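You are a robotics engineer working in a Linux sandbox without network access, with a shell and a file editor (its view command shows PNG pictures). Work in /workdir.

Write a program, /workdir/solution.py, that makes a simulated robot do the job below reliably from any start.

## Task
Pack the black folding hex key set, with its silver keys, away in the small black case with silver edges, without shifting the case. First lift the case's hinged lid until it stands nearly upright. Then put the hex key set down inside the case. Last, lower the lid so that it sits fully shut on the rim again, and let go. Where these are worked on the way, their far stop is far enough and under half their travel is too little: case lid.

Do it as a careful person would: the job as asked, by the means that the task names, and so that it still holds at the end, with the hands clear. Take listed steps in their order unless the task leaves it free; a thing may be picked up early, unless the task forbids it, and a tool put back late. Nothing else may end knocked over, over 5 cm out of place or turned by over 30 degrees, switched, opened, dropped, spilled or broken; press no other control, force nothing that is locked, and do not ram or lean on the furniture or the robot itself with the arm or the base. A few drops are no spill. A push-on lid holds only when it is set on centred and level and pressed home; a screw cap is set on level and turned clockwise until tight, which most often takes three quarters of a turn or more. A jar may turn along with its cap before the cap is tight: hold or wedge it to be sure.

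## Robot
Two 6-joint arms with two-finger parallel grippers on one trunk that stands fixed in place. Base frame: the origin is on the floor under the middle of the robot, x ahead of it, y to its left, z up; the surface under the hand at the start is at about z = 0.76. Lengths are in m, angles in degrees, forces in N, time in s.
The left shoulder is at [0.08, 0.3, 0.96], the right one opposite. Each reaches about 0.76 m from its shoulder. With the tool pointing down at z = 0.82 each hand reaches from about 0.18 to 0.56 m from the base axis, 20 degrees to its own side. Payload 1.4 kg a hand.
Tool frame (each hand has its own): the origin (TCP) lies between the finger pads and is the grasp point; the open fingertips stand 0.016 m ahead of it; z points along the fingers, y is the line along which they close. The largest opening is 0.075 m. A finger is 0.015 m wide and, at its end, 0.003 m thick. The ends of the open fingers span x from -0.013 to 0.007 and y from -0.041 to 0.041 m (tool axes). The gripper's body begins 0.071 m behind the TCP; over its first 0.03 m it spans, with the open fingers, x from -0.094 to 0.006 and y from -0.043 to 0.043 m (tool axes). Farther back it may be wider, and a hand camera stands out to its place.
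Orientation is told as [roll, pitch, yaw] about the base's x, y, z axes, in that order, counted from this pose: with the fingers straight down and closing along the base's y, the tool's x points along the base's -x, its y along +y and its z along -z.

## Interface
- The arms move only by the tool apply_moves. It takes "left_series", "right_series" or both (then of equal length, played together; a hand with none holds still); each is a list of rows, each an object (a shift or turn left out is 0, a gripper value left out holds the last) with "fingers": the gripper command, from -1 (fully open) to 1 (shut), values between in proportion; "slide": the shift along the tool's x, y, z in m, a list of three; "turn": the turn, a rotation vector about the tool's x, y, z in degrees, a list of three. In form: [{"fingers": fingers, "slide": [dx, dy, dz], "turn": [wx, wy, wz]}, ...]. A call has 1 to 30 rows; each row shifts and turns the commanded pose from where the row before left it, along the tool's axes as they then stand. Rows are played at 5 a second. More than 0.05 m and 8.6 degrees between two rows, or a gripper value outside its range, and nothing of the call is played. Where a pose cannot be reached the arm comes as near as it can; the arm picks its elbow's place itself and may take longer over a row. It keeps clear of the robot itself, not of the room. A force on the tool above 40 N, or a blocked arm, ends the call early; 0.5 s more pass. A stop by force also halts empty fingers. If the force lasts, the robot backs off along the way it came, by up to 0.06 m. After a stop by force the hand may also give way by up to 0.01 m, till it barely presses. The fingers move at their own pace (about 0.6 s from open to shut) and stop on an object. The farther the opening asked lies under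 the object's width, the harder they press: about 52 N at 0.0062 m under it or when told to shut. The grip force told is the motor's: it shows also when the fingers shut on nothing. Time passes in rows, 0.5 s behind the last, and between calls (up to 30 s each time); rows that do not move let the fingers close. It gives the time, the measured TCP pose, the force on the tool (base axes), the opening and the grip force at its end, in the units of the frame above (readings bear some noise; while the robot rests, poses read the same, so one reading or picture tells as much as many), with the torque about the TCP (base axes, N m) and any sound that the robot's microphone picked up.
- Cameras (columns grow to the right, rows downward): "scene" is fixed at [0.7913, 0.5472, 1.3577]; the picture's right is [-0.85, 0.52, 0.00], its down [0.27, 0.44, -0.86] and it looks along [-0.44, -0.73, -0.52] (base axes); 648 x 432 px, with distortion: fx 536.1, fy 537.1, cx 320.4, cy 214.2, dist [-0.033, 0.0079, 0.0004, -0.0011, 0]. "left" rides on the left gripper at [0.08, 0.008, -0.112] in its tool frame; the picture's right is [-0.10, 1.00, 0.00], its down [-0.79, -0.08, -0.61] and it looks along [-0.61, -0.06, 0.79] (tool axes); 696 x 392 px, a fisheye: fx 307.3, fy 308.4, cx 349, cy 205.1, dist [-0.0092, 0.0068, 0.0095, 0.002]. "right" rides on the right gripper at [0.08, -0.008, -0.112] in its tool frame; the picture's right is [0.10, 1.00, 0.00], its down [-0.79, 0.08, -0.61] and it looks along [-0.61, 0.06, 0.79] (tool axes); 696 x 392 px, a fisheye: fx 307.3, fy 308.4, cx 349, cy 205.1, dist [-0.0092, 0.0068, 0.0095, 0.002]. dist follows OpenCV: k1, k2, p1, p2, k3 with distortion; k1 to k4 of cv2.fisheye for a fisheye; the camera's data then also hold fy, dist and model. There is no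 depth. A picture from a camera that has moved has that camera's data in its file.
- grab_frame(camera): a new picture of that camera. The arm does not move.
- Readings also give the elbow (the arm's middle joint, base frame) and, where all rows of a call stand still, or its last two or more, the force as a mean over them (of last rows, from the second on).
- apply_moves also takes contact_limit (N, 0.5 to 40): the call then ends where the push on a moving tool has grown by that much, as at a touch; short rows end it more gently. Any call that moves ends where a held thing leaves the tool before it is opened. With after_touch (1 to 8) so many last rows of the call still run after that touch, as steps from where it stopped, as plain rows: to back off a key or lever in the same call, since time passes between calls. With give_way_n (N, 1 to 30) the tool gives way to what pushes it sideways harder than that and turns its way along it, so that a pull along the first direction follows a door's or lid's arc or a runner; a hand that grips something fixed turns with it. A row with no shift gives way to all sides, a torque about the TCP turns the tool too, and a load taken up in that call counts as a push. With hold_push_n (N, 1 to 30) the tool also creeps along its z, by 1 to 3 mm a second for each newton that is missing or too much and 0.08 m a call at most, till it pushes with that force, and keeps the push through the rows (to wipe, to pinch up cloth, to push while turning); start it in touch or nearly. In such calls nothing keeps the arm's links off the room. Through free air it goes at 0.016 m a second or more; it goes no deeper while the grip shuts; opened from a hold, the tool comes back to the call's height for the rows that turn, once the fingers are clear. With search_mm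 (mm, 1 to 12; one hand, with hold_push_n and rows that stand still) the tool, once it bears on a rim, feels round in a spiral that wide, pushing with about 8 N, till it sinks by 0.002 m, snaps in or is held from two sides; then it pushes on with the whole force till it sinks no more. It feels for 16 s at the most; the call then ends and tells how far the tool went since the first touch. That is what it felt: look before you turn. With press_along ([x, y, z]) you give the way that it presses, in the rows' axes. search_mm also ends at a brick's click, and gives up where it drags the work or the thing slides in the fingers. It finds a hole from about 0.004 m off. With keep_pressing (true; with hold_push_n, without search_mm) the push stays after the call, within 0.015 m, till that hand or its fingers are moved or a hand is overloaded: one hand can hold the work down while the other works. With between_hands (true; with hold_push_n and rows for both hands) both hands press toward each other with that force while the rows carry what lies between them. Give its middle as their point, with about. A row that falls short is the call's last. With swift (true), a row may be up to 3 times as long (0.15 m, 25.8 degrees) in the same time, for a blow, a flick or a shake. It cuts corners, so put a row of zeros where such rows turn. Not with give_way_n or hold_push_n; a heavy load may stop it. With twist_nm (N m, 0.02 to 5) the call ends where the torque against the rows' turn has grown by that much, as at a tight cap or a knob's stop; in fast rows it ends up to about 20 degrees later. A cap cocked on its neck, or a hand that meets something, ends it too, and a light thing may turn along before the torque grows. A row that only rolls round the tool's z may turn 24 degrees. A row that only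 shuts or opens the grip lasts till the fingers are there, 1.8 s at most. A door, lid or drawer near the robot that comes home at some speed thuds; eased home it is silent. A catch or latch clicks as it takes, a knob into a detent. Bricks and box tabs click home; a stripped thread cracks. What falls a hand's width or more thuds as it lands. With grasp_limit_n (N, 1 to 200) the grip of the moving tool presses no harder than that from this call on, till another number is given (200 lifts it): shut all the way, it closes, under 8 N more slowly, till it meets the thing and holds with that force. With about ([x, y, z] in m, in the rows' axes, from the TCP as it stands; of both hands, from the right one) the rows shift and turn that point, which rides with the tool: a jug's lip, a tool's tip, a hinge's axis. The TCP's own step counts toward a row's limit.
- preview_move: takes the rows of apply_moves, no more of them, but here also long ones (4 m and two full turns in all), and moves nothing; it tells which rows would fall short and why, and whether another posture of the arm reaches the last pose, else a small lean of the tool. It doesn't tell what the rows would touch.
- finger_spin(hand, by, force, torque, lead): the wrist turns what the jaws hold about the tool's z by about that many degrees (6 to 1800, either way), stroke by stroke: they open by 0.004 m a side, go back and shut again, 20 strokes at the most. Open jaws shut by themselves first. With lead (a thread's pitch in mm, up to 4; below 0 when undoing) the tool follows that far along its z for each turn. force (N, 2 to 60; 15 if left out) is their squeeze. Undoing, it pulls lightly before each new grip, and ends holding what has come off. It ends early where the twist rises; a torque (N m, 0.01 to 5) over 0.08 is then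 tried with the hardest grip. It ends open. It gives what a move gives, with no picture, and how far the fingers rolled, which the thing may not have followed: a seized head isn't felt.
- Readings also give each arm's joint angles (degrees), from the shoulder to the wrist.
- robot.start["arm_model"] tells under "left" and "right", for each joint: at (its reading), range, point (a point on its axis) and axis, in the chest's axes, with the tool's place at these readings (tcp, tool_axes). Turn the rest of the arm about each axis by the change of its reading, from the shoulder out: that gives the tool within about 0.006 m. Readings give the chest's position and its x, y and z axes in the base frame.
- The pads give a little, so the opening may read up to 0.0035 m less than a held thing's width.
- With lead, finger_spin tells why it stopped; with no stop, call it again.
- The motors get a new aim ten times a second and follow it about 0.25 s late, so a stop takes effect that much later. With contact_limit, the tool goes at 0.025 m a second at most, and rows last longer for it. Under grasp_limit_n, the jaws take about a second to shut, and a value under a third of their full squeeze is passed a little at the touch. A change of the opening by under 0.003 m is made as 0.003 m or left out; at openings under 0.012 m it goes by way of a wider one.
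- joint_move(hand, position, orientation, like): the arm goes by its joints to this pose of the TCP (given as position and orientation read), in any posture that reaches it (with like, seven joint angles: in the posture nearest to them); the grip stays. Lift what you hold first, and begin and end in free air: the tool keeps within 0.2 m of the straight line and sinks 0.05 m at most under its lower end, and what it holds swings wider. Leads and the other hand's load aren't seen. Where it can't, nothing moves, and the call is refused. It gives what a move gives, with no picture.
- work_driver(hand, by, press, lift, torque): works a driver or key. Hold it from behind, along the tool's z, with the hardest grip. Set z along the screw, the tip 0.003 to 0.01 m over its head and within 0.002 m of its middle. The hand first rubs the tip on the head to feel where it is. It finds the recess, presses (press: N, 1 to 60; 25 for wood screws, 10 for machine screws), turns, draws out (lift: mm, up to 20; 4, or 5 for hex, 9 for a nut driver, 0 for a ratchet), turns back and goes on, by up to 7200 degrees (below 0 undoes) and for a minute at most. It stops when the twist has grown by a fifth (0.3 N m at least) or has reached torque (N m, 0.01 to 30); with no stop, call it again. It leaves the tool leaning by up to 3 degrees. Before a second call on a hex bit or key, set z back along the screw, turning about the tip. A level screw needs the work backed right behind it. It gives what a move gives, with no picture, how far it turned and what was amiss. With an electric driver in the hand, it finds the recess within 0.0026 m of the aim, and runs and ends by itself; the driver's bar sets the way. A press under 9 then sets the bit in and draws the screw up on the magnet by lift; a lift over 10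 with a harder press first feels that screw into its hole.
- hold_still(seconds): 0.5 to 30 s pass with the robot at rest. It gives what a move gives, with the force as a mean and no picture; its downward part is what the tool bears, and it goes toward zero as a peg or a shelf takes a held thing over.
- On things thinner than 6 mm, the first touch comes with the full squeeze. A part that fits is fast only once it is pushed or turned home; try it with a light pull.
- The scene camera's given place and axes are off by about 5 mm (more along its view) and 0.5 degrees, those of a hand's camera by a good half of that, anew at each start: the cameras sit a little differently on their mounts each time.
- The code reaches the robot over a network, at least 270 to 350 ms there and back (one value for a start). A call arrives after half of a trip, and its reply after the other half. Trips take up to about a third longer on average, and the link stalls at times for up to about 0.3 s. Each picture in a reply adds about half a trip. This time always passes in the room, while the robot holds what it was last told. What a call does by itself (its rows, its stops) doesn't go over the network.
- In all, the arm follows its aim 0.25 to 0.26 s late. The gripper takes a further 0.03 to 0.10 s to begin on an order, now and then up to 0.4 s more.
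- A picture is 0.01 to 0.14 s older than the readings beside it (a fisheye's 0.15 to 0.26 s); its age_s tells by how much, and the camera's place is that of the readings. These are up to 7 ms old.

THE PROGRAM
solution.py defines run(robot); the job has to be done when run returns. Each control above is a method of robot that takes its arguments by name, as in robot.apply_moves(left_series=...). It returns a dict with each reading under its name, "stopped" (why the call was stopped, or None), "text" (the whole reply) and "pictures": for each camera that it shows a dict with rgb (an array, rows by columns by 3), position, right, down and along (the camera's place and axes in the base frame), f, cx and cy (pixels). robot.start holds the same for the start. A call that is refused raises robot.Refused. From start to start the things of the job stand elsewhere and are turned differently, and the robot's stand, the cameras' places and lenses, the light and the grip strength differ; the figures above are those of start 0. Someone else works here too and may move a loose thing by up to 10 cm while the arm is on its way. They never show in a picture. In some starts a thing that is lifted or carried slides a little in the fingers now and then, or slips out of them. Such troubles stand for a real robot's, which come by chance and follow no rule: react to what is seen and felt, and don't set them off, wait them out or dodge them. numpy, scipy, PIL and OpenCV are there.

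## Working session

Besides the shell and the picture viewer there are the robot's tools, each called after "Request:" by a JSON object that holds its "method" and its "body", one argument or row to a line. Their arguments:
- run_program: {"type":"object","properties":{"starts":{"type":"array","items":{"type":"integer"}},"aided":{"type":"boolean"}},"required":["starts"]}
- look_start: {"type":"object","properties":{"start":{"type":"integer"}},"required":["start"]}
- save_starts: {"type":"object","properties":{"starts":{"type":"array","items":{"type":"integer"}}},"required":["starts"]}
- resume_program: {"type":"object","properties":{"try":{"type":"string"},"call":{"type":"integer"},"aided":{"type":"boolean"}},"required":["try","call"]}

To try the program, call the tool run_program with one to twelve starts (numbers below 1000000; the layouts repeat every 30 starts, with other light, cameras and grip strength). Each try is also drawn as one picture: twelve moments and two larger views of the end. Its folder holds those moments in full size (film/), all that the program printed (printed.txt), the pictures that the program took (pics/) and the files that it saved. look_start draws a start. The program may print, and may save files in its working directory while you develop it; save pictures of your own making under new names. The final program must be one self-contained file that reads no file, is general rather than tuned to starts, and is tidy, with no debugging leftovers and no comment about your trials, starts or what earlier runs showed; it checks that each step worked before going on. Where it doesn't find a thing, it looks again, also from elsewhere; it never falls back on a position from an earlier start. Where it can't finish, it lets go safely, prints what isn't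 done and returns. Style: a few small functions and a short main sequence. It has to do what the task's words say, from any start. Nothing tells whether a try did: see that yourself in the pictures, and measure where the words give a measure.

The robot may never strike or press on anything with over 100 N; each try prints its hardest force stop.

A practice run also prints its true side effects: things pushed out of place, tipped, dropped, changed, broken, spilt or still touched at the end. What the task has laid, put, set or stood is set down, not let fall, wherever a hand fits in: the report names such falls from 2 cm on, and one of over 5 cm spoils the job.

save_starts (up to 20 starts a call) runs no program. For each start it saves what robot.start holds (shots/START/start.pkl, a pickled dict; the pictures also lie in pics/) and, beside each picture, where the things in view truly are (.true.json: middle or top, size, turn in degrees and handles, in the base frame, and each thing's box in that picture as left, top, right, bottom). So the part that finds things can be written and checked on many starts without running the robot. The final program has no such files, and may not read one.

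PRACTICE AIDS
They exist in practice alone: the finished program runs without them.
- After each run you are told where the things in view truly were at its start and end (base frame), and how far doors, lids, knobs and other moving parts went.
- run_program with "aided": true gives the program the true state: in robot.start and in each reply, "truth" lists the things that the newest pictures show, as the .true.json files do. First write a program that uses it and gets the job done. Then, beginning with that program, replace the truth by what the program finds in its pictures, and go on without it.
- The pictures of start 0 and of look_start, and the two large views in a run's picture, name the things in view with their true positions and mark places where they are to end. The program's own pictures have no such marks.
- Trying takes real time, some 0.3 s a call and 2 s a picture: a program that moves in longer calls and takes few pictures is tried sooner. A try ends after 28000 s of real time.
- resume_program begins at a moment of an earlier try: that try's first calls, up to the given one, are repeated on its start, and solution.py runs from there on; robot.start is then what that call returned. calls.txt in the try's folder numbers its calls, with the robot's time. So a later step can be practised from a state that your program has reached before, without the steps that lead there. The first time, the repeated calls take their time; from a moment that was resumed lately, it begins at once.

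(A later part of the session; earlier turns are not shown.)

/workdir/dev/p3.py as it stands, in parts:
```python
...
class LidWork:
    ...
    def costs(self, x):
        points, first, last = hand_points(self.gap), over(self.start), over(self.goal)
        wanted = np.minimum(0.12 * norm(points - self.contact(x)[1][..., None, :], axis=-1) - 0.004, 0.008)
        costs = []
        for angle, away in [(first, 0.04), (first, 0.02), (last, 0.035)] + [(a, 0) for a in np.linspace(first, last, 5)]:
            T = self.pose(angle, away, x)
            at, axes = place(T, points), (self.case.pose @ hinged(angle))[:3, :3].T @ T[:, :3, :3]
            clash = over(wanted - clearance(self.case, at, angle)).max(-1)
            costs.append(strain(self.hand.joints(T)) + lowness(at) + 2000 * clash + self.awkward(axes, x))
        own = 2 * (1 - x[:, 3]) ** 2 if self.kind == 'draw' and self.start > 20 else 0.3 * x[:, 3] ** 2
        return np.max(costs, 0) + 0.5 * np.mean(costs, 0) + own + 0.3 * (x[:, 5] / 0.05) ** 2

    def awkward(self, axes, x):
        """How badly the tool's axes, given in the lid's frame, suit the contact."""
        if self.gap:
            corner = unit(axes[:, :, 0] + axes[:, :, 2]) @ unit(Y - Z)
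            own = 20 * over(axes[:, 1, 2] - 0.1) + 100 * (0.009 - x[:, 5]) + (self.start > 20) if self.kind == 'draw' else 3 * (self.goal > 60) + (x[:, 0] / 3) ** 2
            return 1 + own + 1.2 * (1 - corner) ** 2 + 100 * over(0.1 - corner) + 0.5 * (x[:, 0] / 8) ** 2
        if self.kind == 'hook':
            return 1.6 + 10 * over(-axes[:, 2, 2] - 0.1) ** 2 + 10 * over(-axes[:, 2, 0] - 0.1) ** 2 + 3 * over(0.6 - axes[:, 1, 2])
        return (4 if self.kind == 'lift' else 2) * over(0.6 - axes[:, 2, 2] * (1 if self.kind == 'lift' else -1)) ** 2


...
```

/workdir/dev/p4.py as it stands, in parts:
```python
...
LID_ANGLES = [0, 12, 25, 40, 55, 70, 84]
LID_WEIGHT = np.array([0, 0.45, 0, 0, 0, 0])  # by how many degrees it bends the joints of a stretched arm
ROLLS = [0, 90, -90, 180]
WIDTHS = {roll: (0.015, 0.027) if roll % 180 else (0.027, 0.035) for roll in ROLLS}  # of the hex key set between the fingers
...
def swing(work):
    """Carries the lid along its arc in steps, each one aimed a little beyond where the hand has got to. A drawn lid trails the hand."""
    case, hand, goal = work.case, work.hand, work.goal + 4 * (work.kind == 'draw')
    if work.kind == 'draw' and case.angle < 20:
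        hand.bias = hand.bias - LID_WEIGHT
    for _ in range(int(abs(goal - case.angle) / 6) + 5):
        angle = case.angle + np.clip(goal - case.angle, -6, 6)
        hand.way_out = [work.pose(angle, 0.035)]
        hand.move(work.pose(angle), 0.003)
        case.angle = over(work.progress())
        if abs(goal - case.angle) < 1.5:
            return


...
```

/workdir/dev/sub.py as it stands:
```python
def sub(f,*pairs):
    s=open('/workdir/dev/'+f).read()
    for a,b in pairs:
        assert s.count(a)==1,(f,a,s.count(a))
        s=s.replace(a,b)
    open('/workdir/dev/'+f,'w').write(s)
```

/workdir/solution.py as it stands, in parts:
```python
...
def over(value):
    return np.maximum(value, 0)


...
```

```bash
cd /workdir && cat dev/p2.py; cat dev/build.py; cat dev/d1.py | head -110; cat dev/chk.py
```

```text
# ---------------------------------------------------------------- the arms
# Joints are base, shoulder, elbow (0 when stretched), wrist pitch, wrist yaw and roll.

SHOULDER, UPPER, FORE, LINK, HAND, OFFSET = 0.96, 0.264, 0.2522, 0.074, 0.1663, 0.044
LOWEST, HIGHEST = np.array([[-100, -60, 12, -84, -84, -113], [100, 110, 140, 84, 84, 113]])
PARKED = np.array([0, -50, 116, 40, 0, 0.0])
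SAG = np.array([0, 0.7, -0.7, 1.6, 0, 0])
WIDE, EMPTY = 0.075, 0.012
SEEN = 0.47  # the least score of a fit that is believed


def to_joints(root, T):
    """The joint angles for tool poses. Beyond the arm's reach the elbow's angle is negative."""
    x, z = T[..., :3, 0], T[..., :3, 2]
    w = T[..., :3, 3] - OFFSET * x - HAND * z - root
    out = unit(w * [1, 1, 0])
    pitch = np.arctan2(-z[..., 2], (z * out).sum(-1))
    r, h = (w * out).sum(-1) - LINK * np.cos(pitch) - 0.02, w[..., 2] + LINK * np.sin(pitch)
    stretch = (r * r + h * h - UPPER ** 2 - FORE ** 2) / (2 * UPPER * FORE)
    elbow = np.arccos(np.clip(stretch, -1, 1)) - over(stretch - 1)
    shoulder = np.arctan2(r, h) - np.arctan2(FORE * np.sin(elbow), UPPER + FORE * np.cos(elbow))
    down = -np.sin(pitch)[..., None] * out - np.cos(pitch)[..., None] * Z
    yaw = np.arcsin(np.clip((z * np.cross(Z, out)).sum(-1), -1, 1))
    roll = np.arctan2((x * np.cross(z, down)).sum(-1), (x * down).sum(-1))
    wrist = pitch - shoulder - elbow + np.radians(76.24)
    return np.degrees(np.stack([np.arctan2(w[..., 1], w[..., 0]), shoulder, elbow, wrist, yaw, roll], -1))


def to_pose(root, q):
    base, shoulder, elbow, pitch, yaw, roll = np.moveaxis(q, -1, 0)
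    return (frame(rot(Z, base), root) @ frame(rot(Y, shoulder), 0.02 * X) @ frame(rot(Y, elbow), UPPER * Z)
            @ frame(rot(Y, pitch + 13.76), FORE * Z) @ frame(rot(X, -yaw), LINK * Z) @ frame(rot(Z, roll)) @ shift([OFFSET, 0, HAND]))


def sunk(height):
    """A cost for parts of the arm that come down toward the other things on the top."""
    return np.interp(height - CLUTTER, [-0.06, -0.01, 0.01, 0.035], [3.2, 2.6, 0.6, 0])


def strain(q):
    """A cost that is small for easy postures with the wrist well up, and 10 or more beyond the joints' limits or with the wrist at the stand."""
    wrist = UPPER * np.exp(1j * np.radians(q[..., 1])) + FORE * np.exp(1j * np.radians(q[..., 1] + q[..., 2]))
    at_stand = 100 * over(np.minimum(0.18 - wrist.imag * np.cos(np.radians(q[..., 0])), -wrist.real))
    beyond = (over(LOWEST - q) + over(q - HIGHEST)).sum(-1) + at_stand
    near = (over(1 - np.minimum(q - LOWEST, HIGHEST - q) / [9, 9, 25, 9, 9, 9]) ** 2).sum(-1)
    return near + 0.2 * (q[..., 4] / 90) ** 2 + sunk(SHOULDER + wrist.real - 0.035) + 10 * (beyond > 0) + beyond


def stick(q):
    """By how many degrees friction holds each joint back; the shoulder's grows as the arm reaches out."""
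    return np.array([0.19, min(0.4 + 0.011 * abs(q[1]), 0.92), 0.42, 0.28, 0.3, 0.25])


def shut_hand():
    """Points on the shut fingers, the gripper's body, its motor and its camera, in the tool's frame."""
    fingers = [(x, s * np.interp(-z, [-0.016, 0.015, 0.052], [0.003, 0.007, 0.021]), z)
               for z in np.linspace(0.016, -0.062, 10) for x in np.linspace(0.007, z - 0.024, 2 + int((0.02 - z) / 0.025)) for s in (-1, 1)]
    body = grid(np.linspace(-0.094, 0.006, 5), np.linspace(-0.043, 0.043, 5), (-0.071, -0.1))
    body = body[(np.abs(body[:, 0] + 0.044) > 0.04) | (np.abs(body[:, 1]) > 0.04)]
    motor = np.concatenate(rot(Z, np.arange(0, 360, 45))[:, None] @ grid([0.033], [0], (-0.125, -0.155, -0.19))[..., None])[..., 0] - OFFSET * X
    return np.r_[fingers, body, motor, grid((0.063, 0.105), (-0.025, 0.025), (-0.1, -0.145)), grid((0.02, 0.04), [0], [-0.12])]


SHUT_HAND, FINGER_POINTS = shut_hand(), 64  # so many of its points lie on the fingers


def hand_points(gap):
    on_fingers = np.arange(len(SHUT_HAND))[:, None] < FINGER_POINTS
    return SHUT_HAND + np.multiply.outer(gap / 2, np.sign(SHUT_HAND) * Y * on_fingers)


def finger(s):
    tip = grid((0.0073, -0.0042), (-s * 0.0004, s * 0.0022), [0.0131])
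    middle = grid((0.0078, -0.033), (s * 0.0008, s * 0.0069), [-0.015])
    return [Solid(BLACK, tip, middle), Solid(BLACK, middle, grid((0.0085, -0.075), (s * 0.0008, s * 0.0216), [-0.052]))]


FINGERS = {s: finger(s) for s in (-1, 1)}
FINGER_MASKS = {s: [Solid(HIDDEN, grid((0.01, -0.012), (-s * 0.003, s * 0.006), [0.018]), grid((0.01, -0.09), (-s * 0.003, s * 0.024), (-0.052, -0.07)))]
                for s in (-1, 1)}
BODY_MASK = [Solid(HIDDEN, grid((-0.1, 0.012), (-0.07, 0.07), (-0.2, -0.045)))]
KEYS_MASK = [Solid(HIDDEN, grid((-0.051, 0.051), (-0.019, 0.019), (-0.003, 0.03)))]
KEYS_POINTS = np.r_[grid(np.linspace(-0.046, 0.046, 9), (-0.0155, 0.0155), (0, 0.019)), [(-0.009, 0.01, 0.033), (-0.03, -0.01, 0.026)]]


class Hand:
    """One arm. It keeps what its camera has shown of its errors: the camera's mount and the wrist joints' offsets."""

    def __init__(self, robot, name):
        self.robot, self.name, self.side = robot, name, 1 if name == 'left' else -1
        self.root = np.array(robot.start['chest position']) + [0.06, 0.3 * self.side, 0]
        self.signs, self.zeros = np.array([-self.side, 1, 1, 1, self.side, -self.side]), np.array([0, 0, 13.76, 0, 90, 0])
        self.note(robot.start)
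        self.aim, self.bias = self.read, 0  # the commanded joint angles, and what they must lie off the wanted ones
        self.home = self.looked_from = self.read
        self.offsets, self.play_left = SAG, np.array([2.6, 1.5, 4])
        self.mount = inv(to_pose(self.root, self.read)) @ Picture(robot.start['pictures'][name]).pose
        self.given_mount, self.mount_score = self.mount, 0.4
        self.shut = False  # whether the fingers have been told to shut
        self.load, self.rest = None, None  # while the hex key set is held: its pose in the tool's frame, and the tool's to lay it down
        self.way_out = []  # the poses through which it draws back from its present work

    def note(self, reply):
        self.read = (np.delete(reply[self.name + '_joint angles'], 2) - self.zeros) * self.signs
        self.gap = reply[self.name + '_finger_gap']

    def foot(self, offsets):
        """The arm's root as it goes with these offsets: in the home posture the tool's place is read rightly."""
        return self.root + (to_pose(self.root, self.home) - to_pose(self.root, self.home + offsets))[..., :3, 3]

    def pose(self, q=None, more=0):
        return to_pose(self.foot(self.offsets + more), (self.read if q is None else q) + self.offsets + more)

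    def joints(self, T):
        return to_joints(self.foot(self.offsets), T) - self.offsets

    def points(self):
        own = hand_points(self.gap)
        return own if self.load is None else np.r_[own, place(self.load, KEYS_POINTS)]

    def check(self, reply, moved=False):
        self.note(reply)
        if reply['stopped'] or moved and 'short by' in reply['text']:
            self.aim, self.bias = self.read, 0
            raise Setback(reply['stopped'] or 'the arm fell short')
        if self.load is not None and self.gap < EMPTY:
            raise Setback('the hex key set has slipped out')

    def play(self, rows, **options):
        for i in range(0, len(rows), 30):
            self.check(self.robot.apply_moves(**{self.name + '_series': rows[i:i + 30]}, **options), 'slide' in rows[0])

    def grip(self, gap, force=200):
        if abs(gap - self.gap) > 0.002:
            self.shut = gap == 0
            self.play([{'fingers': 1 - 2 * gap / WIDE}], grasp_limit_n=force)

    def jump(self, q):
        """Goes by the robot's own joint move, which also makes the commanded pose known exactly; else by rows."""
        T = to_pose(self.root, q)
        angles = Rotation.from_matrix(T[:3, :3] @ rot(Y, 180)).as_euler('xyz', degrees=True)
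        like = np.insert(q * self.signs + self.zeros, 2, 0)
        try:
            self.check(self.robot.joint_move(hand=self.name, position=T[:3, 3].tolist(), orientation=angles.tolist(), like=like.tolist()), True)
            self.aim, self.bias = q, 0
        except self.robot.Refused:
            self.follow([q], 0.02)

    def follow(self, path, pace):
        """Moves through these joint angles, commanding each joint ahead by what its friction holds it back."""
        aims, last, way, rows = [self.aim], self.read, 0, []
        for q in path:
            way = np.clip(way + (q - last) / 0.2, -1, 1)
            count = int(max(norm((self.pose(q) - self.pose(last))[:3, 3]) / pace, norm(q - last) / (200 * pace))) + 1
            aims += list(np.linspace(last, q, count + 1)[1:] + way * stick(q) + self.bias)
            last = q
        poses = to_pose(self.root, np.array(aims))
        for step in inv(poses[:-1]) @ poses[1:]:
            turn = turn_of(step[:3, :3])
            count = int(max(norm(step[:3, 3]) / 0.049, norm(turn) / 8.5)) + 1
            rows += [{'slide': (step[:3, 3] @ rot(turn, k / count) / count).tolist(), 'turn': (turn / count).tolist()} for k in range(count)]
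        self.play(rows)
        self.aim, self.bias = aims[-1], np.clip(self.bias + 0.6 * (last - self.read), -2, 2)

    def move(self, T, pace=0.006, tries=1):
        """Moves straight to a pose; with more tries, corrects what is left, content with less each time."""
        for k in range(tries):
            now = self.pose()
            share = np.linspace(0, 1, int(norm((T - now)[:3, 3]) / 0.02) + 2)[1:]
            poses = frame(rot(turn_of(T[:3, :3] @ now[:3, :3].T), share) @ now[:3, :3], now[:3, 3] + np.outer(share, (T - now)[:3, 3]))
            self.follow(np.clip(self.joints(poses), LOWEST - 2, HIGHEST + 2), pace)
            if norm((T - self.pose())[:3, 3]) < 0.0017 * (k + 1):
                return

    def picture(self):
        """A picture at rest, with the camera's pose corrected. Open fingers in it show how the camera sits on its mount."""
        self.check(self.robot.hold_still(seconds=1))
        pic = Picture(self.robot.grab_frame(camera=self.name)['pictures'][self.name])

        def fingers(x):
            T = pic.pose @ inv(self.given_mount) @ shift(x)
            return [(FINGERS[s], T @ shift(s * WIDE / 2 * Y)) for s in (-1, 1)] + [(BODY_MASK, T)]

        if self.gap > WIDE - 0.002:
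            score, x, _ = fit(pic, fingers, np.zeros(3), [0.003] * 3, np.zeros(3), (14, 10, 7, 5, 3, 2))
            if score > self.mount_score:
                self.mount_score, self.mount = score, shift(-x) @ self.given_mount
        pic.pose = self.pose() @ self.mount
        return pic

    def mask(self, with_load=True):
        T = self.pose()
        own = [(FINGER_MASKS[s], T @ shift(s * self.gap / 2 * Y)) for s in (-1, 1)] + [(BODY_MASK, T)]
        return own + ([(KEYS_MASK, T @ self.load)] if with_load and self.load is not None else [])

    def look(self, thing, doubt, angles, others=()):
        """Measures a thing that lies about where it is thought to; gives the fit's score, None if it is out of view."""
        pic, wrist, change = self.picture(), np.eye(6)[3:], min(norm(self.read - self.looked_from) / 80, 1)
        doubt, play = doubt + 0.002 * change, np.hypot(self.play_left, 0.3 + 0.5 * change)
        model = thing.model(lambda v: self.pose() @ inv(self.pose(more=v @ wrist)), self.mask() + list(others))
        results = []
        for yaw, angle in grid(thing.yaw + np.array([0, 180] if thing.only_spotted else [0]), angles):
            prior = np.r_[thing.place[:2], TABLE, yaw, 0, 0, 0, angle]
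            sigma = np.r_[doubt, doubt, 0.003, 100 * doubt + 0.5, play, 80 * doubt * thing.angle_doubt * (len(angles) > 1 or angle > 0)]
            edges, tries = Outline(pic, model(prior), 80), RANDOM.normal(prior, 1.8 * sigma, (5000, 8))
            if edges.size >= 30:
                starts = [prior] + peaks(edges.contrast(model(tries), 3, 8), tries, sigma + 1e-6, 5)
                results.append(best_fit(pic, model, prior, sigma * [1.5, 1.5, 1, 1, 1, 1, 1, 1], starts))
        if not results:
            return None
        trust = 0.0003 if thing.only_spotted else 0.001
        score, x, left = max(results, key=lambda result: result[0] - trust * min(abs(result[1][7] - thing.angle), 50))
        if score > SEEN:
            thing.place, thing.yaw, thing.angle, thing.only_spotted = x[:3], x[3], x[7], False
            self.offsets, self.play_left, self.looked_from = self.offsets + x[4:7] @ wrist, left[4:7], self.read
        return score

    def look_at_load(self):
        """Measures how the hex key set sits between the fingers."""
        pic, T, mask = self.picture(), self.pose(), self.mask(with_load=False)

        def load(x):
            return shift(x[..., :3]) @ about(rot(x[..., 3:]), 0.007 * Z) @ self.load

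        def model(x):
            return [(KEYS, T @ load(x))] + mask

        starts = grid((-0.006, 0, 0.006), [0], [0], [0], (-24, -12, 0, 12, 24), [0])
        score, x, _ = best_fit(pic, model, np.zeros(6), [0.006, 0.0007, 0.004, 1.5, 12, 1], starts)
        if score > 0.35:
            self.load = load(x)


import sys,re
out=''
for f in sys.argv[1:]:
    out+=re.sub(r'^from (vis|models|find|arm|plan|core) import \*\n','',open('/workdir/dev/'+f+'.py').read(),flags=re.M)+'\n'
open('/workdir/solution.py','w').write(out)

# ======== debugging wrapper
import pickle, time, traceback
np.set_printoptions(suppress=True,linewidth=200,formatter={'float':lambda v:f'{v:.1f}'})
VIEWS=[];LAST={};FIRST={};LOG=open('log.txt','w')
def log(*a):
    print(f"[{LAST.get('n',0)}]",*a,file=LOG,flush=True)
def draw(pic,scene,size=400,gamma=0.6,span=3,text=''):
    e=Outline(pic,scene)
    if len(e.plane)<2:
        im=cv2.resize(pic.data['rgb'][:,:,::-1].copy(),(size,size));cv2.putText(im,text,(4,14),0,0.5,(255,255,0),1);return im
    uv,normal=e.pixels(scene);off,clear=e.offsets(uv,normal,span)
    m=(uv.min(0)+uv.max(0))/2;S=min(size*0.75/np.ptp(uv,axis=0).max(),5)
    M=np.array([[S,0,size/2-m[0]*S],[0,S,size/2-m[1]*S]])
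    im=cv2.warpAffine(pic.data['rgb'][:,:,::-1].copy(),M,(size,size),flags=cv2.INTER_CUBIC)
    im=(255*(im/255.)**gamma).astype(np.uint8)
    for a,o,c in zip(uv*S+M[:,2],off,clear): cv2.circle(im,tuple(int(round(v)) for v in a),1,(0,255,0) if c>0.5 and abs(o)<1.2 else (255,0,0),-1)
    cv2.putText(im,text,(4,14),0,0.5,(255,255,0),1)
    return im
def sheet():
    ims=list(VIEWS)
    while len(ims)%6: ims.append(ims[0]*0)
    cv2.imwrite('views.png',np.vstack([np.hstack(ims[i:i+6]) for i in range(0,len(ims),6)]))
def tr(n): return LAST.get('truth',{}).get(n)
def state():
    c,l,k=tr('instrument case'),tr('case lid'),tr('folding hex key set')
    if not c or not l: return ''
    f=FIRST.setdefault('c',c)
    s=f"lid {l['now']:.0f} case {((np.array(c['centre'])-f['centre'])*1000@rot(Z,f['yaw']))} y{c['yaw']-f['yaw']:.0f}"
    if k: s+=f" hex {((np.array(k['centre'])-c['centre'])*1000@rot(Z,c['yaw']))+[0,0,45]} y{(k['yaw']-c['yaw']+180)%360-180:.0f} t{k['tilt']}"
    return s
class Spy:
    def __init__(self,robot): self.r=robot;self.start=robot.start;self.Refused=robot.Refused
    def __getattr__(self,n):
        def f(**k):
            try: r=getattr(self.r,n)(**k)
            except self.Refused as e: LAST['n']=LAST.get('n',0)+1;log('REFUSED',n,e);raise
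            LAST['n']=LAST.get('n',0)+1
            if 'truth' in r: LAST.setdefault('truth',{}).update({t['name']:t for t in r['truth']})
            if n!='grab_frame': LAST['reply']=r
            else: LAST['pic']=r['pictures'][k['camera']]
            if r.get('stopped'): log('STOP',r['stopped'])
            if 'short' in r.get('text','') or 'sound' in r.get('text','').lower(): log('TEXT',[l for l in r['text'].split('\n') if 'short' in l or 'sound' in l.lower()])
            return r
        return f
_best_fit=best_fit;FITS=[]
def best_fit(pic,model,*a,**k):
    r=_best_fit(pic,model,*a,**k);FITS.append((r[0],r[1],pic,model(r[1]),a[0]));return r
def shown(tag):
    if not FITS: log(tag,'out of view',state());return
    q,x,pic,model,prior=max(FITS,key=lambda f:f[0]);others=sorted((round(f[0],2) for f in FITS),reverse=True)[1:2];FITS.clear()
    VIEWS.append(draw(pic,model,320,text=f"{LAST['n']} {tag} {q:.2f}"))
    d=(x-prior)*([1e3]*3+[1]*(len(x)-3))
    log(tag,f'q{q:.2f}',d,f'a{x[-1]:.1f}' if len(x)==8 else '',state())
def wrap(cls,name,after):
    old=getattr(cls,name)
    def new(self,*a,**k):
        r=old(self,*a,**k);after(self,r,*a,**k);return r
    setattr(cls,name,new)
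LOOKS=[];_look=Hand.look
def _keep(h,t,d,angles,others=()):
    rec=dict(hand={k:np.copy(v) if isinstance(v,np.ndarray) else v for k,v in vars(h).items() if k not in('robot','way_out')},thing=(t.name,t.place.copy(),t.yaw,t.angle),doubt=d,angles=list(angles),others=[T for _,T in others])
    r=_look(h,t,d,angles,others);rec.update(n=LAST['n'],data={k:v for k,v in LAST['pic'].items() if k!='rgb'},truth=dict(LAST.get('truth',{})),score=r,after=(t.place.copy(),t.yaw,t.angle));LOOKS.append(rec);return r
Hand.look=_keep
wrap(Hand,'look',lambda h,r,t,d,*a,**k:shown(f'{h.name[0]} {t.name[:4]} {d*1000:.0f}'))
wrap(Hand,'look_at_load',lambda h,r:shown(f'{h.name[0]} load'))
wrap(Hand,'grip',lambda h,r,g,**k:log(h.name[0],'grip',g,k,'->',h.gap,state()))
wrap(Hand,'move',lambda h,r,T,*a,**k:log('  move',(h.pose()-T)[:3,3]*1000,f'{h.gap*1000:.1f}',np.array(LAST['reply'][h.name+'_force']),state()))
wrap(Bench,'travel',lambda b,r,h,q:log(h.name[0],'travel',q.round(),(h.read-q).round(1),f'OUT {b.top.outside(h.pose()[:3,3])*1e3:.0f}' if h.load is not None else ''))
def _searched(t,r,pic,angle,doubt,mask):
    log('search',t.name,angle,f'q{r[0]:.2f}',None if r[1] is None else r[1]*[1e3,1e3,1e3,1,1,1,1,1])
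    if r[1] is not None: VIEWS.append(draw(pic,t.model(lambda v:about(rot(v),pic.eye),mask)(r[1]),320,text=f"{LAST['n']} search {r[0]:.2f}"))
wrap(Thing,'search',_searched)
_plan_lid=plan_lid
def plan_lid(*a):
    w=_plan_lid(*a)
    if w: log('plan',w.kind,w.hand.name,f'{w.cost:.1f}',w.goal,w.numbers*[1,1,1,1,1,1e3])
    return w
_plan_pick=plan_pick
def plan_pick(h,k,c,t):
    r=_plan_pick(h,k,c,t);log('pickplan',r[2].name,f'{r[0]:.1f}',r[1]*[1e3,1,1,1,1,1,1,1,1e3,1e3]);return r
_plan_regrasp=plan_regrasp
def plan_regrasp(*a):
    r=_plan_regrasp(*a);log('regrasp',f'{r[0]:.1f}',r[1].name,r[2]*[1e3,1,1,1,1,1e3,1e3,1]);return r
_placing=placing
def placing(case,top,load,x):
    r=_placing(case,top,load,x)
    if len(x)==1:
        L=inv(case.pose)@r[0][0]@load;s=f"{x[0]*[1,1,1,1e3,1e3]} low {place(L,KEYS_POINTS)[:,2].min()*1e3:.0f} mid {place(L,KEYS_MIDDLE)[0]*1e3}"
        if LAST.get('pl')!=s: log('placing',s);LAST['pl']=s
    return r
JL=[]
def _jl(kind):
    def f(h,r,*a,**k): JL.append((h.name,kind,h.aim.copy(),h.read.copy(),np.array(a[0][-1] if kind=='f' else a[0]),np.r_[LAST['reply'][h.name+'_force'],LAST['reply'][h.name+'_wrist_torque']],h.gap,h.load is not None))
    return f
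wrap(Hand,'follow',_jl('f'));wrap(Hand,'jump',_jl('j'))
_print=print
def print(*a,**k):
    if 'file' not in k: log('SAY',*a)
    if 'file' in k or 'not done' in str(a[0]) or 'Trace' in str(a[0]) or 'File' in str(a[0]): _print(*a,**k)
_run=run
def run(robot):
    try: _run(Spy(robot))
    except Exception: print(traceback.format_exc()[-600:])
    log('end',state());sheet();pickle.dump(JL,open('joints.pkl','wb'));pickle.dump(LOOKS,open('looks.pkl','wb'))
# montage per try: last scene picture of the program (lid open), first hand picture after it, last film frame
import sys,glob,cv2,numpy as np,os,re
rows=[]
for d in sys.argv[1:]:
    pics=sorted(glob.glob(d+'/pics/*.png'))
    sc=[p for p in pics if 'scene' in p][-1]
    after=[p for p in pics if p>sc and 'scene' not in p][:1] or [sc]
    last=sorted(glob.glob(d+'/film/*.png'))[-1]
    ims=[]
    for f in [sc]+after+[last]:
        im=cv2.imread(f);im=cv2.resize(im,(330,200),interpolation=cv2.INTER_AREA) if f!=after[0] else cv2.resize((255*(im/255.)**0.6).astype(np.uint8)[:,100:600],(255,200),interpolation=cv2.INTER_AREA)
        ims.append(im)
    r=np.hstack(ims);r=cv2.resize(r,(915,200));cv2.putText(r,d.split('/')[-1],(5,15),0,0.5,(0,255,0),2);rows.append(r)
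while len(rows)%2: rows.append(rows[0]*0)
cv2.imwrite('viz/a.png',np.vstack([np.hstack(rows[i:i+2]) for i in range(0,len(rows),2)]))
```

```bash
cd /workdir/dev && mkdir -p old/037 && cp p?.py old/037/ && python3 - <<'E'
from sub import sub
sub('p4.py',
("LID_WEIGHT = np.array([0, 0.45, 0, 0, 0, 0])  # by how many degrees it bends the joints of a stretched arm\n",""),
("""    if work.kind == 'draw' and case.angle < 20:
        hand.bias = hand.bias - LID_WEIGHT
""",""))
sub('p3.py',
("""        own = 2 * (1 - x[:, 3]) ** 2 if self.kind == 'draw' and self.start > 20 else 0.3 * x[:, 3] ** 2
        return np.max(costs, 0) + 0.5 * np.mean(costs, 0) + own + 0.3 * (x[:, 5] / 0.05) ** 2
""","""        turning = 2 * (1 - x[:, 3]) ** 2 if self.kind == 'draw' and self.start > 20 else 0.3 * x[:, 3] ** 2
        return np.max(costs, 0) + 0.5 * np.mean(costs, 0) + turning + 0.3 * (x[:, 5] / 0.05) ** 2
"""),
("""            own = 20 * over(axes[:, 1, 2] - 0.1) + 100 * (0.009 - x[:, 5]) + (self.start > 20) if self.kind == 'draw' else 3 * (self.goal > 60) + (x[:, 0] / 3) ** 2
            return 1 + own + 1.2 * (1 - corner) ** 2 + 100 * over(0.1 - corner) + 0.5 * (x[:, 0] / 8) ** 2
""","""            cost = 1 + 1.2 * (1 - corner) ** 2 + 100 * over(0.1 - corner) + 0.5 * (x[:, 0] / 8) ** 2
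            if self.kind == 'draw':
                return cost + 20 * over(axes[:, 1, 2] - 0.1) + 100 * (0.009 - x[:, 5]) + (self.start > 20)
            return cost + 3 * (self.goal > 60) + (x[:, 0] / 3) ** 2
"""))
E
cd .. && python3 dev/build.py p1 p2 p3 p4 d1 && python3 -m py_compile solution.py && cat dev/rs.py && ls runs | tail -5
```

```text
# short summary of runs: strokes, messages, placing and end
import sys,re,subprocess
for f in sys.argv[1:]:
    s=subprocess.run(['python3','/workdir/dev/sl.py',f],capture_output=True,text=True).stdout.strip().split('\n')
    print(s[0],'|'.join(x.strip() for x in s[1:-1]));L=open(f+'/log.txt').read().split('\n');pl=''
    for i,l in enumerate(L):
        if 'placing' in l: pl=l
        if re.search('SAY (?!opening|shutting)|REFUSED|TEXT|regrasp',l): print('   ',l[:130])
        if 'grip 0.039' in l:
            b=re.search('lid .*',L[i-1]);a=re.search('lid .*',l);print('   ',pl,'\n       before',b and b[0],'\n       after ',a and a[0])
    print('   ',s[-1])
036_start248
037_start189
037_start200
037_start218
037_start248
```

Request:
{"method": "run_program", "body": {
  "starts": [301,302,303,304,306,307],
  "aided": true
}}

```text
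start 301: the program ran to its end; ended at 306 s after 168 calls; force stops 0; side effects: none; picture: runs/038_start301/film.png
truly, at the start (base frame, m): case lid middle [0.375, -0.174, 0.861], turned to -0.0 degrees (shut 0.0, open 88.0); folding hex key set middle [0.46, -0.081, 0.77], turned -125.0 degrees; instrument case middle [0.375, -0.174, 0.805], turned 135.0 degrees; mode switch middle [0.42, -0.315, 0.823], slid to 0.0 (shut 0.0, open 0.016); cycle key middle [0.447, -0.286, 0.82], slid to -0.0 (shut 0.0, open 0.003); driver power switch middle [0.45, -0.345, 0.823], slid to 0.0 (shut 0.0, open 0.016); close key middle [0.47, -0.262, 0.82], slid to -0.0 (shut 0.0, open 0.003); claw driver middle [0.467, -0.297, 0.788], turned -135.0 degrees; open key middle [0.494, -0.239, 0.82], slid to -0.0 (shut 0.0, open 0.003); steel base plate middle [0.319, -0.421, 0.766], turned -135.0 degrees; thinnest hex key middle [0.459, -0.098, 0.782], turned to 17.0 degrees (shut 0.0, open 180.0); wooden test cylinder middle [0.619, -0.343, 0.815], turned -135.0 degrees; thin hex key middle [0.457, -0.093, 0.782], turned to 13.0 degrees (shut 0.0, open 180.0); printed wedge middle [0.276, -0.134, 0.764], turned -135.0 degrees; thick hex key middle [0.455, -0.087, 0.781], turned to 9.0 degrees (shut 0.0, open 180.0); thickest hex key middle [0.452, -0.08, 0.779], turned to 3.8 degrees (shut 0.0, open 180.0)
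truly, at the end (base frame, m): case lid middle [0.327, -0.221, 0.861], turned to -0.0 degrees (shut 0.0, open 88.0); folding hex key set middle [0.317, -0.231, 0.775], turned 131.0 degrees; instrument case middle [0.327, -0.221, 0.805], turned 134.0 degrees; mode switch middle [0.42, -0.315, 0.823], slid to 0.0 (shut 0.0, open 0.016); thinnest hex key middle [0.301, -0.226, 0.787], turned to 16.8 degrees (shut 0.0, open 180.0); cycle key middle [0.447, -0.286, 0.82], slid to -0.0 (shut 0.0, open 0.003); thin hex key middle [0.307, -0.226, 0.787], turned to 12.5 degrees (shut 0.0, open 180.0); driver power switch middle [0.45, -0.345, 0.823], slid to 0.0 (shut 0.0, open 0.016); thick hex key middle [0.313, -0.225, 0.785], turned to 7.4 degrees (shut 0.0, open 180.0); thickest hex key middle [0.321, -0.224, 0.782], turned to -0.0 degrees (shut 0.0, open 180.0); close key middle [0.47, -0.262, 0.82], slid to -0.0 (shut 0.0, open 0.003); open key middle [0.494, -0.239, 0.82], slid to -0.0 (shut 0.0, open 0.003); steel base plate middle [0.319, -0.421, 0.766], turned -135.0 degrees; claw driver middle [0.467, -0.297, 0.788], turned -135.0 degrees; printed wedge middle [0.276, -0.134, 0.764], turned -135.0 degrees; plain carton middle [0.378, -0.658, 1.02], turned -107.0 degrees
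truly, parts that move: case lid turns from 0 (shut) to 88 (open) degrees: -0 at the start, -0 to 88 on the way, -0 at the end; mode switch slides from 0 (shut) to 16 (open) mm: 0 at the start, 0 to 0 on the way, 0 at the end; cycle key slides from 0 (shut) to 3 (open) mm: -0 at the start, -0 to -0 on the way, -0 at the end; driver power switch slides from 0 (shut) to 16 (open) mm: 0 at the start, 0 to 0 on the way, 0 at the end; close key slides from 0 (shut) to 3 (open) mm: -0 at the start, -0 to -0 on the way, -0 at the end; open key slides from 0 (shut) to 3 (open) mm: -0 at the start, -0 to -0 on the way, -0 at the end; thinnest hex key turns from 0 (shut) to 180 (open) degrees: 17 at the start, 16.8 to 17 on the way, 16.8 at the end; thin hex key turns from 0 (shut) to 180 (open) degrees: 13 at the start, 12.5 to 13 on the way, 12.5 at the end

start 302: the program ran to its end; ended at 371 s after 198 calls; force stops 0; side effects: none; picture: runs/038_start302/film.png
truly, at the start (base frame, m): case lid middle [0.641, -0.07, 0.861], turned to -0.0 degrees (shut 0.0, open 88.0); folding hex key set middle [0.443, -0.042, 0.77], turned -1.0 degrees; instrument case middle [0.641, -0.069, 0.805], turned 47.0 degrees; mode switch middle [0.491, -0.315, 0.823], slid to 0.0 (shut 0.0, open 0.016); cycle key middle [0.518, -0.286, 0.82], slid to -0.0 (shut 0.0, open 0.003); driver power switch middle [0.52, -0.345, 0.823], slid to 0.0 (shut 0.0, open 0.016); close key middle [0.541, -0.262, 0.82], slid to -0.0 (shut 0.0, open 0.003); steel base plate middle [0.39, -0.421, 0.766], turned -135.0 degrees; claw driver middle [0.537, -0.297, 0.788], turned -135.0 degrees; open key middle [0.564, -0.239, 0.82], slid to -0.0 (shut 0.0, open 0.003); printed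 wedge middle [0.347, -0.134, 0.764], turned -135.0 degrees; thickest hex key middle [0.446, -0.05, 0.779], turned to 3.8 degrees (shut 0.0, open 180.0); thick hex key middle [0.45, -0.043, 0.781], turned to 9.0 degrees (shut 0.0, open 180.0); thin hex key middle [0.454, -0.038, 0.782], turned to 13.0 degrees (shut 0.0, open 180.0); thinnest hex key middle [0.458, -0.034, 0.782], turned to 17.0 degrees (shut 0.0, open 180.0); wooden test cylinder middle [0.689, -0.343, 0.815], turned -135.0 degrees
truly, at the end (base frame, m): case lid middle [0.638, -0.069, 0.861], turned to -0.0 degrees (shut 0.0, open 88.0); instrument case middle [0.638, -0.069, 0.805], turned 47.0 degrees; mode switch middle [0.491, -0.315, 0.823], slid to 0.0 (shut 0.0, open 0.016); cycle key middle [0.518, -0.286, 0.82], slid to -0.0 (shut 0.0, open 0.003); driver power switch middle [0.52, -0.345, 0.823], slid to 0.0 (shut 0.0, open 0.016); steel base plate middle [0.39, -0.421, 0.766], turned -135.0 degrees; close key middle [0.541, -0.262, 0.82], slid to -0.0 (shut 0.0, open 0.003); printed wedge middle [0.347, -0.134, 0.764], turned -135.0 degrees; claw driver middle [0.537, -0.297, 0.788], turned -135.0 degrees; open key middle [0.564, -0.239, 0.82], slid to -0.0 (shut 0.0, open 0.003); plain carton middle [0.449, -0.658, 1.02], turned -107.0 degrees; supply carton middle [0.458, -0.654, 0.894], turned -107.0 degrees; flat mailer middle [0.474, -0.576, 0.781], turned -107.0 degrees
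truly, parts that move: case lid turns from 0 (shut) to 88 (open) degrees: -0 at the start, -0 to 88 on the way, -0 at the end; mode switch slides from 0 (shut) to 16 (open) mm: 0 at the start, 0 to 0 on the way, 0 at the end; cycle key slides from 0 (shut) to 3 (open) mm: -0 at the start, -0 to -0 on the way, -0 at the end; driver power switch slides from 0 (shut) to 16 (open) mm: 0 at the start, 0 to 0 on the way, 0 at the end; close key slides from 0 (shut) to 3 (open) mm: -0 at the start, -0 to -0 on the way, -0 at the end; open key slides from 0 (shut) to 3 (open) mm: -0 at the start, -0 to -0 on the way, -0 at the end; thickest hex key turns from 0 (shut) to 180 (open) degrees: 3.8 at the start, -0 to 3.8 on the way, -0 at the end; thick hex key turns from 0 (shut) to 180 (open) degrees: 9 at the start, 6 to 9 on the way, 6 at the end

start 303: the program ran to its end; ended at 312 s after 165 calls; force stops 0; side effects: none; picture: runs/038_start303/film.png
truly, at the start (base frame, m): case lid middle [0.565, -0.101, 0.861], turned to -0.0 degrees (shut 0.0, open 88.0); folding hex key set middle [0.348, -0.106, 0.77], turned 48.0 degrees; instrument case middle [0.565, -0.101, 0.805], turned -90.0 degrees; cycle key middle [0.447, -0.356, 0.82], slid to -0.0 (shut 0.0, open 0.003); close key middle [0.47, -0.333, 0.82], slid to -0.0 (shut 0.0, open 0.003); mode switch middle [0.42, -0.386, 0.823], slid to 0.0 (shut 0.0, open 0.016); open key middle [0.494, -0.31, 0.82], slid to -0.0 (shut 0.0, open 0.003); claw driver middle [0.467, -0.368, 0.788], turned -135.0 degrees; driver power switch middle [0.45, -0.416, 0.823], slid to 0.0 (shut 0.0, open 0.016); printed wedge middle [0.276, -0.204, 0.764], turned -135.0 degrees; thickest hex key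 middle [0.356, -0.108, 0.779], turned to 3.8 degrees (shut 0.0, open 180.0); thick hex key middle [0.354, -0.101, 0.781], turned to 9.0 degrees (shut 0.0, open 180.0); steel base plate middle [0.319, -0.491, 0.766], turned -135.0 degrees; thin hex key middle [0.352, -0.095, 0.782], turned to 13.0 degrees (shut 0.0, open 180.0); thinnest hex key middle [0.351, -0.089, 0.782], turned to 17.0 degrees (shut 0.0, open 180.0); wooden test cylinder middle [0.619, -0.414, 0.815], turned -135.0 degrees
truly, at the end (base frame, m): case lid middle [0.524, -0.034, 0.861], turned to -0.0 degrees (shut 0.0, open 88.0); folding hex key set middle [0.527, -0.047, 0.775], turned -82.0 degrees; instrument case middle [0.524, -0.035, 0.805], turned -92.0 degrees; mode switch middle [0.42, -0.386, 0.823], slid to 0.0 (shut 0.0, open 0.016); cycle key middle [0.447, -0.356, 0.82], slid to -0.0 (shut 0.0, open 0.003); close key middle [0.47, -0.333, 0.82], slid to -0.0 (shut 0.0, open 0.003); driver power switch middle [0.45, -0.416, 0.823], slid to 0.0 (shut 0.0, open 0.016); open key middle [0.494, -0.31, 0.82], slid to -0.0 (shut 0.0, open 0.003); printed wedge middle [0.276, -0.204, 0.764], turned -135.0 degrees; claw driver middle [0.467, -0.368, 0.788], turned -135.0 degrees; steel base plate middle [0.319, -0.491, 0.766], turned -135.0 degrees; wooden test cylinder middle [0.619, -0.414, 0.815], turned -135.0 degrees; plain carton middle [0.378, -0.729, 1.02], turned -107.0 degrees
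truly, parts that move: case lid turns from 0 (shut) to 88 (open) degrees: -0 at the start, -0 to 87.5 on the way, -0 at the end; cycle key slides from 0 (shut) to 3 (open) mm: -0 at the start, -0 to -0 on the way, -0 at the end; close key slides from 0 (shut) to 3 (open) mm: -0 at the start, -0 to -0 on the way, -0 at the end; mode switch slides from 0 (shut) to 16 (open) mm: 0 at the start, 0 to 0 on the way, 0 at the end; open key slides from 0 (shut) to 3 (open) mm: -0 at the start, -0 to -0 on the way, -0 at the end; driver power switch slides from 0 (shut) to 16 (open) mm: 0 at the start, 0 to 0 on the way, 0 at the end; thickest hex key turns from 0 (shut) to 180 (open) degrees: 3.8 at the start, -0 to 3.8 on the way, -0 at the end; thick hex key turns from 0 (shut) to 180 (open) degrees: 9 at the start, 7 to 9 on the way, 7 at the end

start 304: the program ran to its end; ended at 329 s after 167 calls; force stops 0; side effects: none; picture: runs/038_start304/film.png
truly, at the start (base frame, m): case lid middle [0.608, -0.055, 0.861], turned to -0.0 degrees (shut 0.0, open 88.0); folding hex key set middle [0.611, 0.184, 0.77], turned 64.0 degrees; instrument case middle [0.608, -0.055, 0.805], turned -127.0 degrees; mode switch middle [0.455, -0.351, 0.823], slid to 0.0 (shut 0.0, open 0.016); cycle key middle [0.482, -0.321, 0.82], slid to -0.0 (shut 0.0, open 0.003); close key middle [0.506, -0.298, 0.82], slid to -0.0 (shut 0.0, open 0.003); driver power switch middle [0.485, -0.38, 0.823], slid to 0.0 (shut 0.0, open 0.016); claw driver middle [0.502, -0.332, 0.788], turned -135.0 degrees; open key middle [0.529, -0.274, 0.82], slid to -0.0 (shut 0.0, open 0.003); steel base plate middle [0.354, -0.456, 0.766], turned -135.0 degrees; printed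 wedge middle [0.312, -0.169, 0.764], turned -135.0 degrees; thinnest hex key middle [0.609, 0.201, 0.782], turned to 17.0 degrees (shut 0.0, open 180.0); thin hex key middle [0.612, 0.196, 0.782], turned to 13.0 degrees (shut 0.0, open 180.0); thick hex key middle [0.615, 0.19, 0.781], turned to 9.0 degrees (shut 0.0, open 180.0); wooden test cylinder middle [0.654, -0.378, 0.815], turned -135.0 degrees; thickest hex key middle [0.619, 0.184, 0.779], turned to 3.8 degrees (shut 0.0, open 180.0)
truly, at the end (base frame, m): case lid middle [0.607, -0.055, 0.861], turned to -0.0 degrees (shut 0.0, open 88.0); folding hex key set middle [0.594, -0.059, 0.78], turned 55.0 degrees; instrument case middle [0.607, -0.056, 0.805], turned -126.0 degrees; mode switch middle [0.455, -0.351, 0.823], slid to 0.0 (shut 0.0, open 0.016); cycle key middle [0.482, -0.321, 0.82], slid to -0.0 (shut 0.0, open 0.003); driver power switch middle [0.485, -0.38, 0.823], slid to 0.0 (shut 0.0, open 0.016); close key middle [0.506, -0.298, 0.82], slid to -0.0 (shut 0.0, open 0.003); printed wedge middle [0.312, -0.169, 0.764], turned -135.0 degrees; open key middle [0.529, -0.274, 0.82], slid to -0.0 (shut 0.0, open 0.003); claw driver middle [0.502, -0.332, 0.788], turned -135.0 degrees; steel base plate middle [0.354, -0.456, 0.766], turned -135.0 degrees; plain carton middle [0.413, -0.694, 1.02], turned -107.0 degrees; wooden test cylinder middle [0.654, -0.378, 0.815], turned -135.0 degrees; supply carton middle [0.423, -0.689, 0.894], turned -107.0 degrees; flat mailer middle [0.439, -0.612, 0.781], turned -107.0 degrees
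truly, parts that move: case lid turns from 0 (shut) to 88 (open) degrees: -0 at the start, -0 to 87.7 on the way, -0 at the end; mode switch slides from 0 (shut) to 16 (open) mm: 0 at the start, 0 to 0 on the way, 0 at the end; cycle key slides from 0 (shut) to 3 (open) mm: -0 at the start, -0 to -0 on the way, -0 at the end; close key slides from 0 (shut) to 3 (open) mm: -0 at the start, -0 to -0 on the way, -0 at the end; driver power switch slides from 0 (shut) to 16 (open) mm: 0 at the start, 0 to 0 on the way, 0 at the end; open key slides from 0 (shut) to 3 (open) mm: -0 at the start, -0 to -0 on the way, -0 at the end; thinnest hex key turns from 0 (shut) to 180 (open) degrees: 17 at the start, 16.5 to 17 on the way, 16.5 at the end; thin hex key turns from 0 (shut) to 180 (open) degrees: 13 at the start, 12.7 to 13 on the way, 12.7 at the end

start 306: the program ran to its end; ended at 318 s after 160 calls; force stops 0; side effects: none; picture: runs/038_start306/film.png
truly, at the start (base frame, m): case lid middle [0.503, -0.211, 0.861], turned to -0.0 degrees (shut 0.0, open 88.0); folding hex key set middle [0.537, -0.052, 0.77], turned -21.0 degrees; instrument case middle [0.503, -0.211, 0.805], turned -139.0 degrees; cycle key middle [0.482, -0.392, 0.82], slid to -0.0 (shut 0.0, open 0.003); close key middle [0.506, -0.368, 0.82], slid to -0.0 (shut 0.0, open 0.003); mode switch middle [0.455, -0.421, 0.823], slid to 0.0 (shut 0.0, open 0.016); open key middle [0.529, -0.345, 0.82], slid to -0.0 (shut 0.0, open 0.003); printed wedge middle [0.312, -0.24, 0.764], turned -135.0 degrees; claw driver middle [0.502, -0.403, 0.788], turned -135.0 degrees; driver power switch middle [0.485, -0.451, 0.823], slid to 0.0 (shut 0.0, open 0.016);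 steel base plate middle [0.354, -0.527, 0.766], turned -135.0 degrees; thickest hex key middle [0.538, -0.06, 0.779], turned to 3.8 degrees (shut 0.0, open 180.0); thick hex key middle [0.544, -0.055, 0.781], turned to 9.0 degrees (shut 0.0, open 180.0); wooden test cylinder middle [0.654, -0.449, 0.815], turned -135.0 degrees; thin hex key middle [0.549, -0.051, 0.782], turned to 13.0 degrees (shut 0.0, open 180.0); thinnest hex key middle [0.554, -0.048, 0.782], turned to 17.0 degrees (shut 0.0, open 180.0)
truly, at the end (base frame, m): case lid middle [0.504, -0.212, 0.861], turned to -0.0 degrees (shut 0.0, open 88.0); folding hex key set middle [0.493, -0.218, 0.775], turned 32.0 degrees; instrument case middle [0.504, -0.212, 0.805], turned -140.0 degrees; printed wedge middle [0.312, -0.24, 0.764], turned -135.0 degrees; mode switch middle [0.455, -0.421, 0.823], slid to 0.0 (shut 0.0, open 0.016); cycle key middle [0.482, -0.392, 0.82], slid to -0.0 (shut 0.0, open 0.003); close key middle [0.506, -0.368, 0.82], slid to -0.0 (shut 0.0, open 0.003); open key middle [0.529, -0.345, 0.82], slid to -0.0 (shut 0.0, open 0.003); driver power switch middle [0.485, -0.451, 0.823], slid to 0.0 (shut 0.0, open 0.016); thick hex key middle [0.5, -0.214, 0.785], turned to 7.0 degrees (shut 0.0, open 180.0); thin hex key middle [0.5, -0.208, 0.787], turned to 12.6 degrees (shut 0.0, open 180.0); claw driver middle [0.502, -0.403, 0.788], turned -135.0 degrees; thickest hex key middle [0.5, -0.222, 0.782], turned to -0.0 degrees (shut 0.0, open 180.0); thinnest hex key middle [0.501, -0.202, 0.787], turned to 16.7 degrees (shut 0.0, open 180.0); steel base plate middle [0.354, -0.527, 0.766], turned -135.0 degrees
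truly, parts that move: case lid turns from 0 (shut) to 88 (open) degrees: -0 at the start, -0 to 88 on the way, -0 at the end; cycle key slides from 0 (shut) to 3 (open) mm: -0 at the start, -0 to -0 on the way, -0 at the end; close key slides from 0 (shut) to 3 (open) mm: -0 at the start, -0 to -0 on the way, -0 at the end; mode switch slides from 0 (shut) to 16 (open) mm: 0 at the start, 0 to 0 on the way, 0 at the end; open key slides from 0 (shut) to 3 (open) mm: -0 at the start, -0 to -0 on the way, -0 at the end; driver power switch slides from 0 (shut) to 16 (open) mm: 0 at the start, 0 to 0 on the way, 0 at the end; thickest hex key turns from 0 (shut) to 180 (open) degrees: 3.8 at the start, -0 to 3.8 on the way, -0 at the end; thick hex key turns from 0 (shut) to 180 (open) degrees: 9 at the start, 7 to 9 on the way, 7 at the end

start 307: the program ran to its end; ended at 313 s after 168 calls; force stops 0; side effects: none; picture: runs/038_start307/film.png
truly, at the start (base frame, m): case lid middle [0.672, 0.057, 0.861], turned to -0.0 degrees (shut 0.0, open 88.0); folding hex key set middle [0.46, 0.1, 0.77], turned -162.0 degrees; instrument case middle [0.672, 0.057, 0.805], turned -54.0 degrees; mode switch middle [0.42, -0.315, 0.823], slid to 0.0 (shut 0.0, open 0.016); cycle key middle [0.447, -0.286, 0.82], slid to -0.0 (shut 0.0, open 0.003); driver power switch middle [0.45, -0.345, 0.823], slid to 0.0 (shut 0.0, open 0.016); close key middle [0.47, -0.262, 0.82], slid to -0.0 (shut 0.0, open 0.003); claw driver middle [0.467, -0.297, 0.788], turned -135.0 degrees; open key middle [0.494, -0.239, 0.82], slid to -0.0 (shut 0.0, open 0.003); steel base plate middle [0.319, -0.421, 0.766], turned -135.0 degrees; thickest hex key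 middle [0.454, 0.106, 0.779], turned to 3.8 degrees (shut 0.0, open 180.0); thick hex key middle [0.452, 0.099, 0.781], turned to 9.0 degrees (shut 0.0, open 180.0); wooden test cylinder middle [0.619, -0.343, 0.815], turned -135.0 degrees; printed wedge middle [0.276, -0.134, 0.764], turned -135.0 degrees; thin hex key middle [0.45, 0.093, 0.782], turned to 13.0 degrees (shut 0.0, open 180.0); thinnest hex key middle [0.448, 0.087, 0.782], turned to 17.0 degrees (shut 0.0, open 180.0)
truly, at the end (base frame, m): case lid middle [0.672, 0.057, 0.861], turned to -0.0 degrees (shut 0.0, open 88.0); instrument case middle [0.672, 0.057, 0.805], turned -53.0 degrees; mode switch middle [0.42, -0.315, 0.823], slid to 0.0 (shut 0.0, open 0.016); cycle key middle [0.447, -0.286, 0.82], slid to -0.0 (shut 0.0, open 0.003); driver power switch middle [0.45, -0.345, 0.823], slid to 0.0 (shut 0.0, open 0.016); close key middle [0.47, -0.262, 0.82], slid to -0.0 (shut 0.0, open 0.003); open key middle [0.494, -0.239, 0.82], slid to -0.0 (shut 0.0, open 0.003); claw driver middle [0.467, -0.297, 0.788], turned -135.0 degrees; steel base plate middle [0.319, -0.421, 0.766], turned -135.0 degrees; printed wedge middle [0.276, -0.134, 0.764], turned -135.0 degrees; plain carton middle [0.378, -0.658, 1.02], turned -107.0 degrees; supply carton middle [0.388, -0.654, 0.894], turned -107.0 degrees; wooden test cylinder middle [0.619, -0.343, 0.815], turned -135.0 degrees; flat mailer middle [0.403, -0.576, 0.781], turned -107.0 degrees; driver mains cord middle [0.667, -0.416, 0.917]
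truly, parts that move: case lid turns from 0 (shut) to 88 (open) degrees: -0 at the start, -0 to 86.8 on the way, -0 at the end; mode switch slides from 0 (shut) to 16 (open) mm: 0 at the start, 0 to 0 on the way, 0 at the end; cycle key slides from 0 (shut) to 3 (open) mm: -0 at the start, -0 to -0 on the way, -0 at the end; driver power switch slides from 0 (shut) to 16 (open) mm: 0 at the start, 0 to 0 on the way, 0 at the end; close key slides from 0 (shut) to 3 (open) mm: -0 at the start, -0 to -0 on the way, -0 at the end; open key slides from 0 (shut) to 3 (open) mm: -0 at the start, -0 to -0 on the way, -0 at the end; thickest hex key turns from 0 (shut) to 180 (open) degrees: 3.8 at the start, -0 to 3.8 on the way, -0 at the end; thick hex key turns from 0 (shut) to 180 (open) degrees: 9 at the start, 7 to 9 on the way, 7 at the end
```

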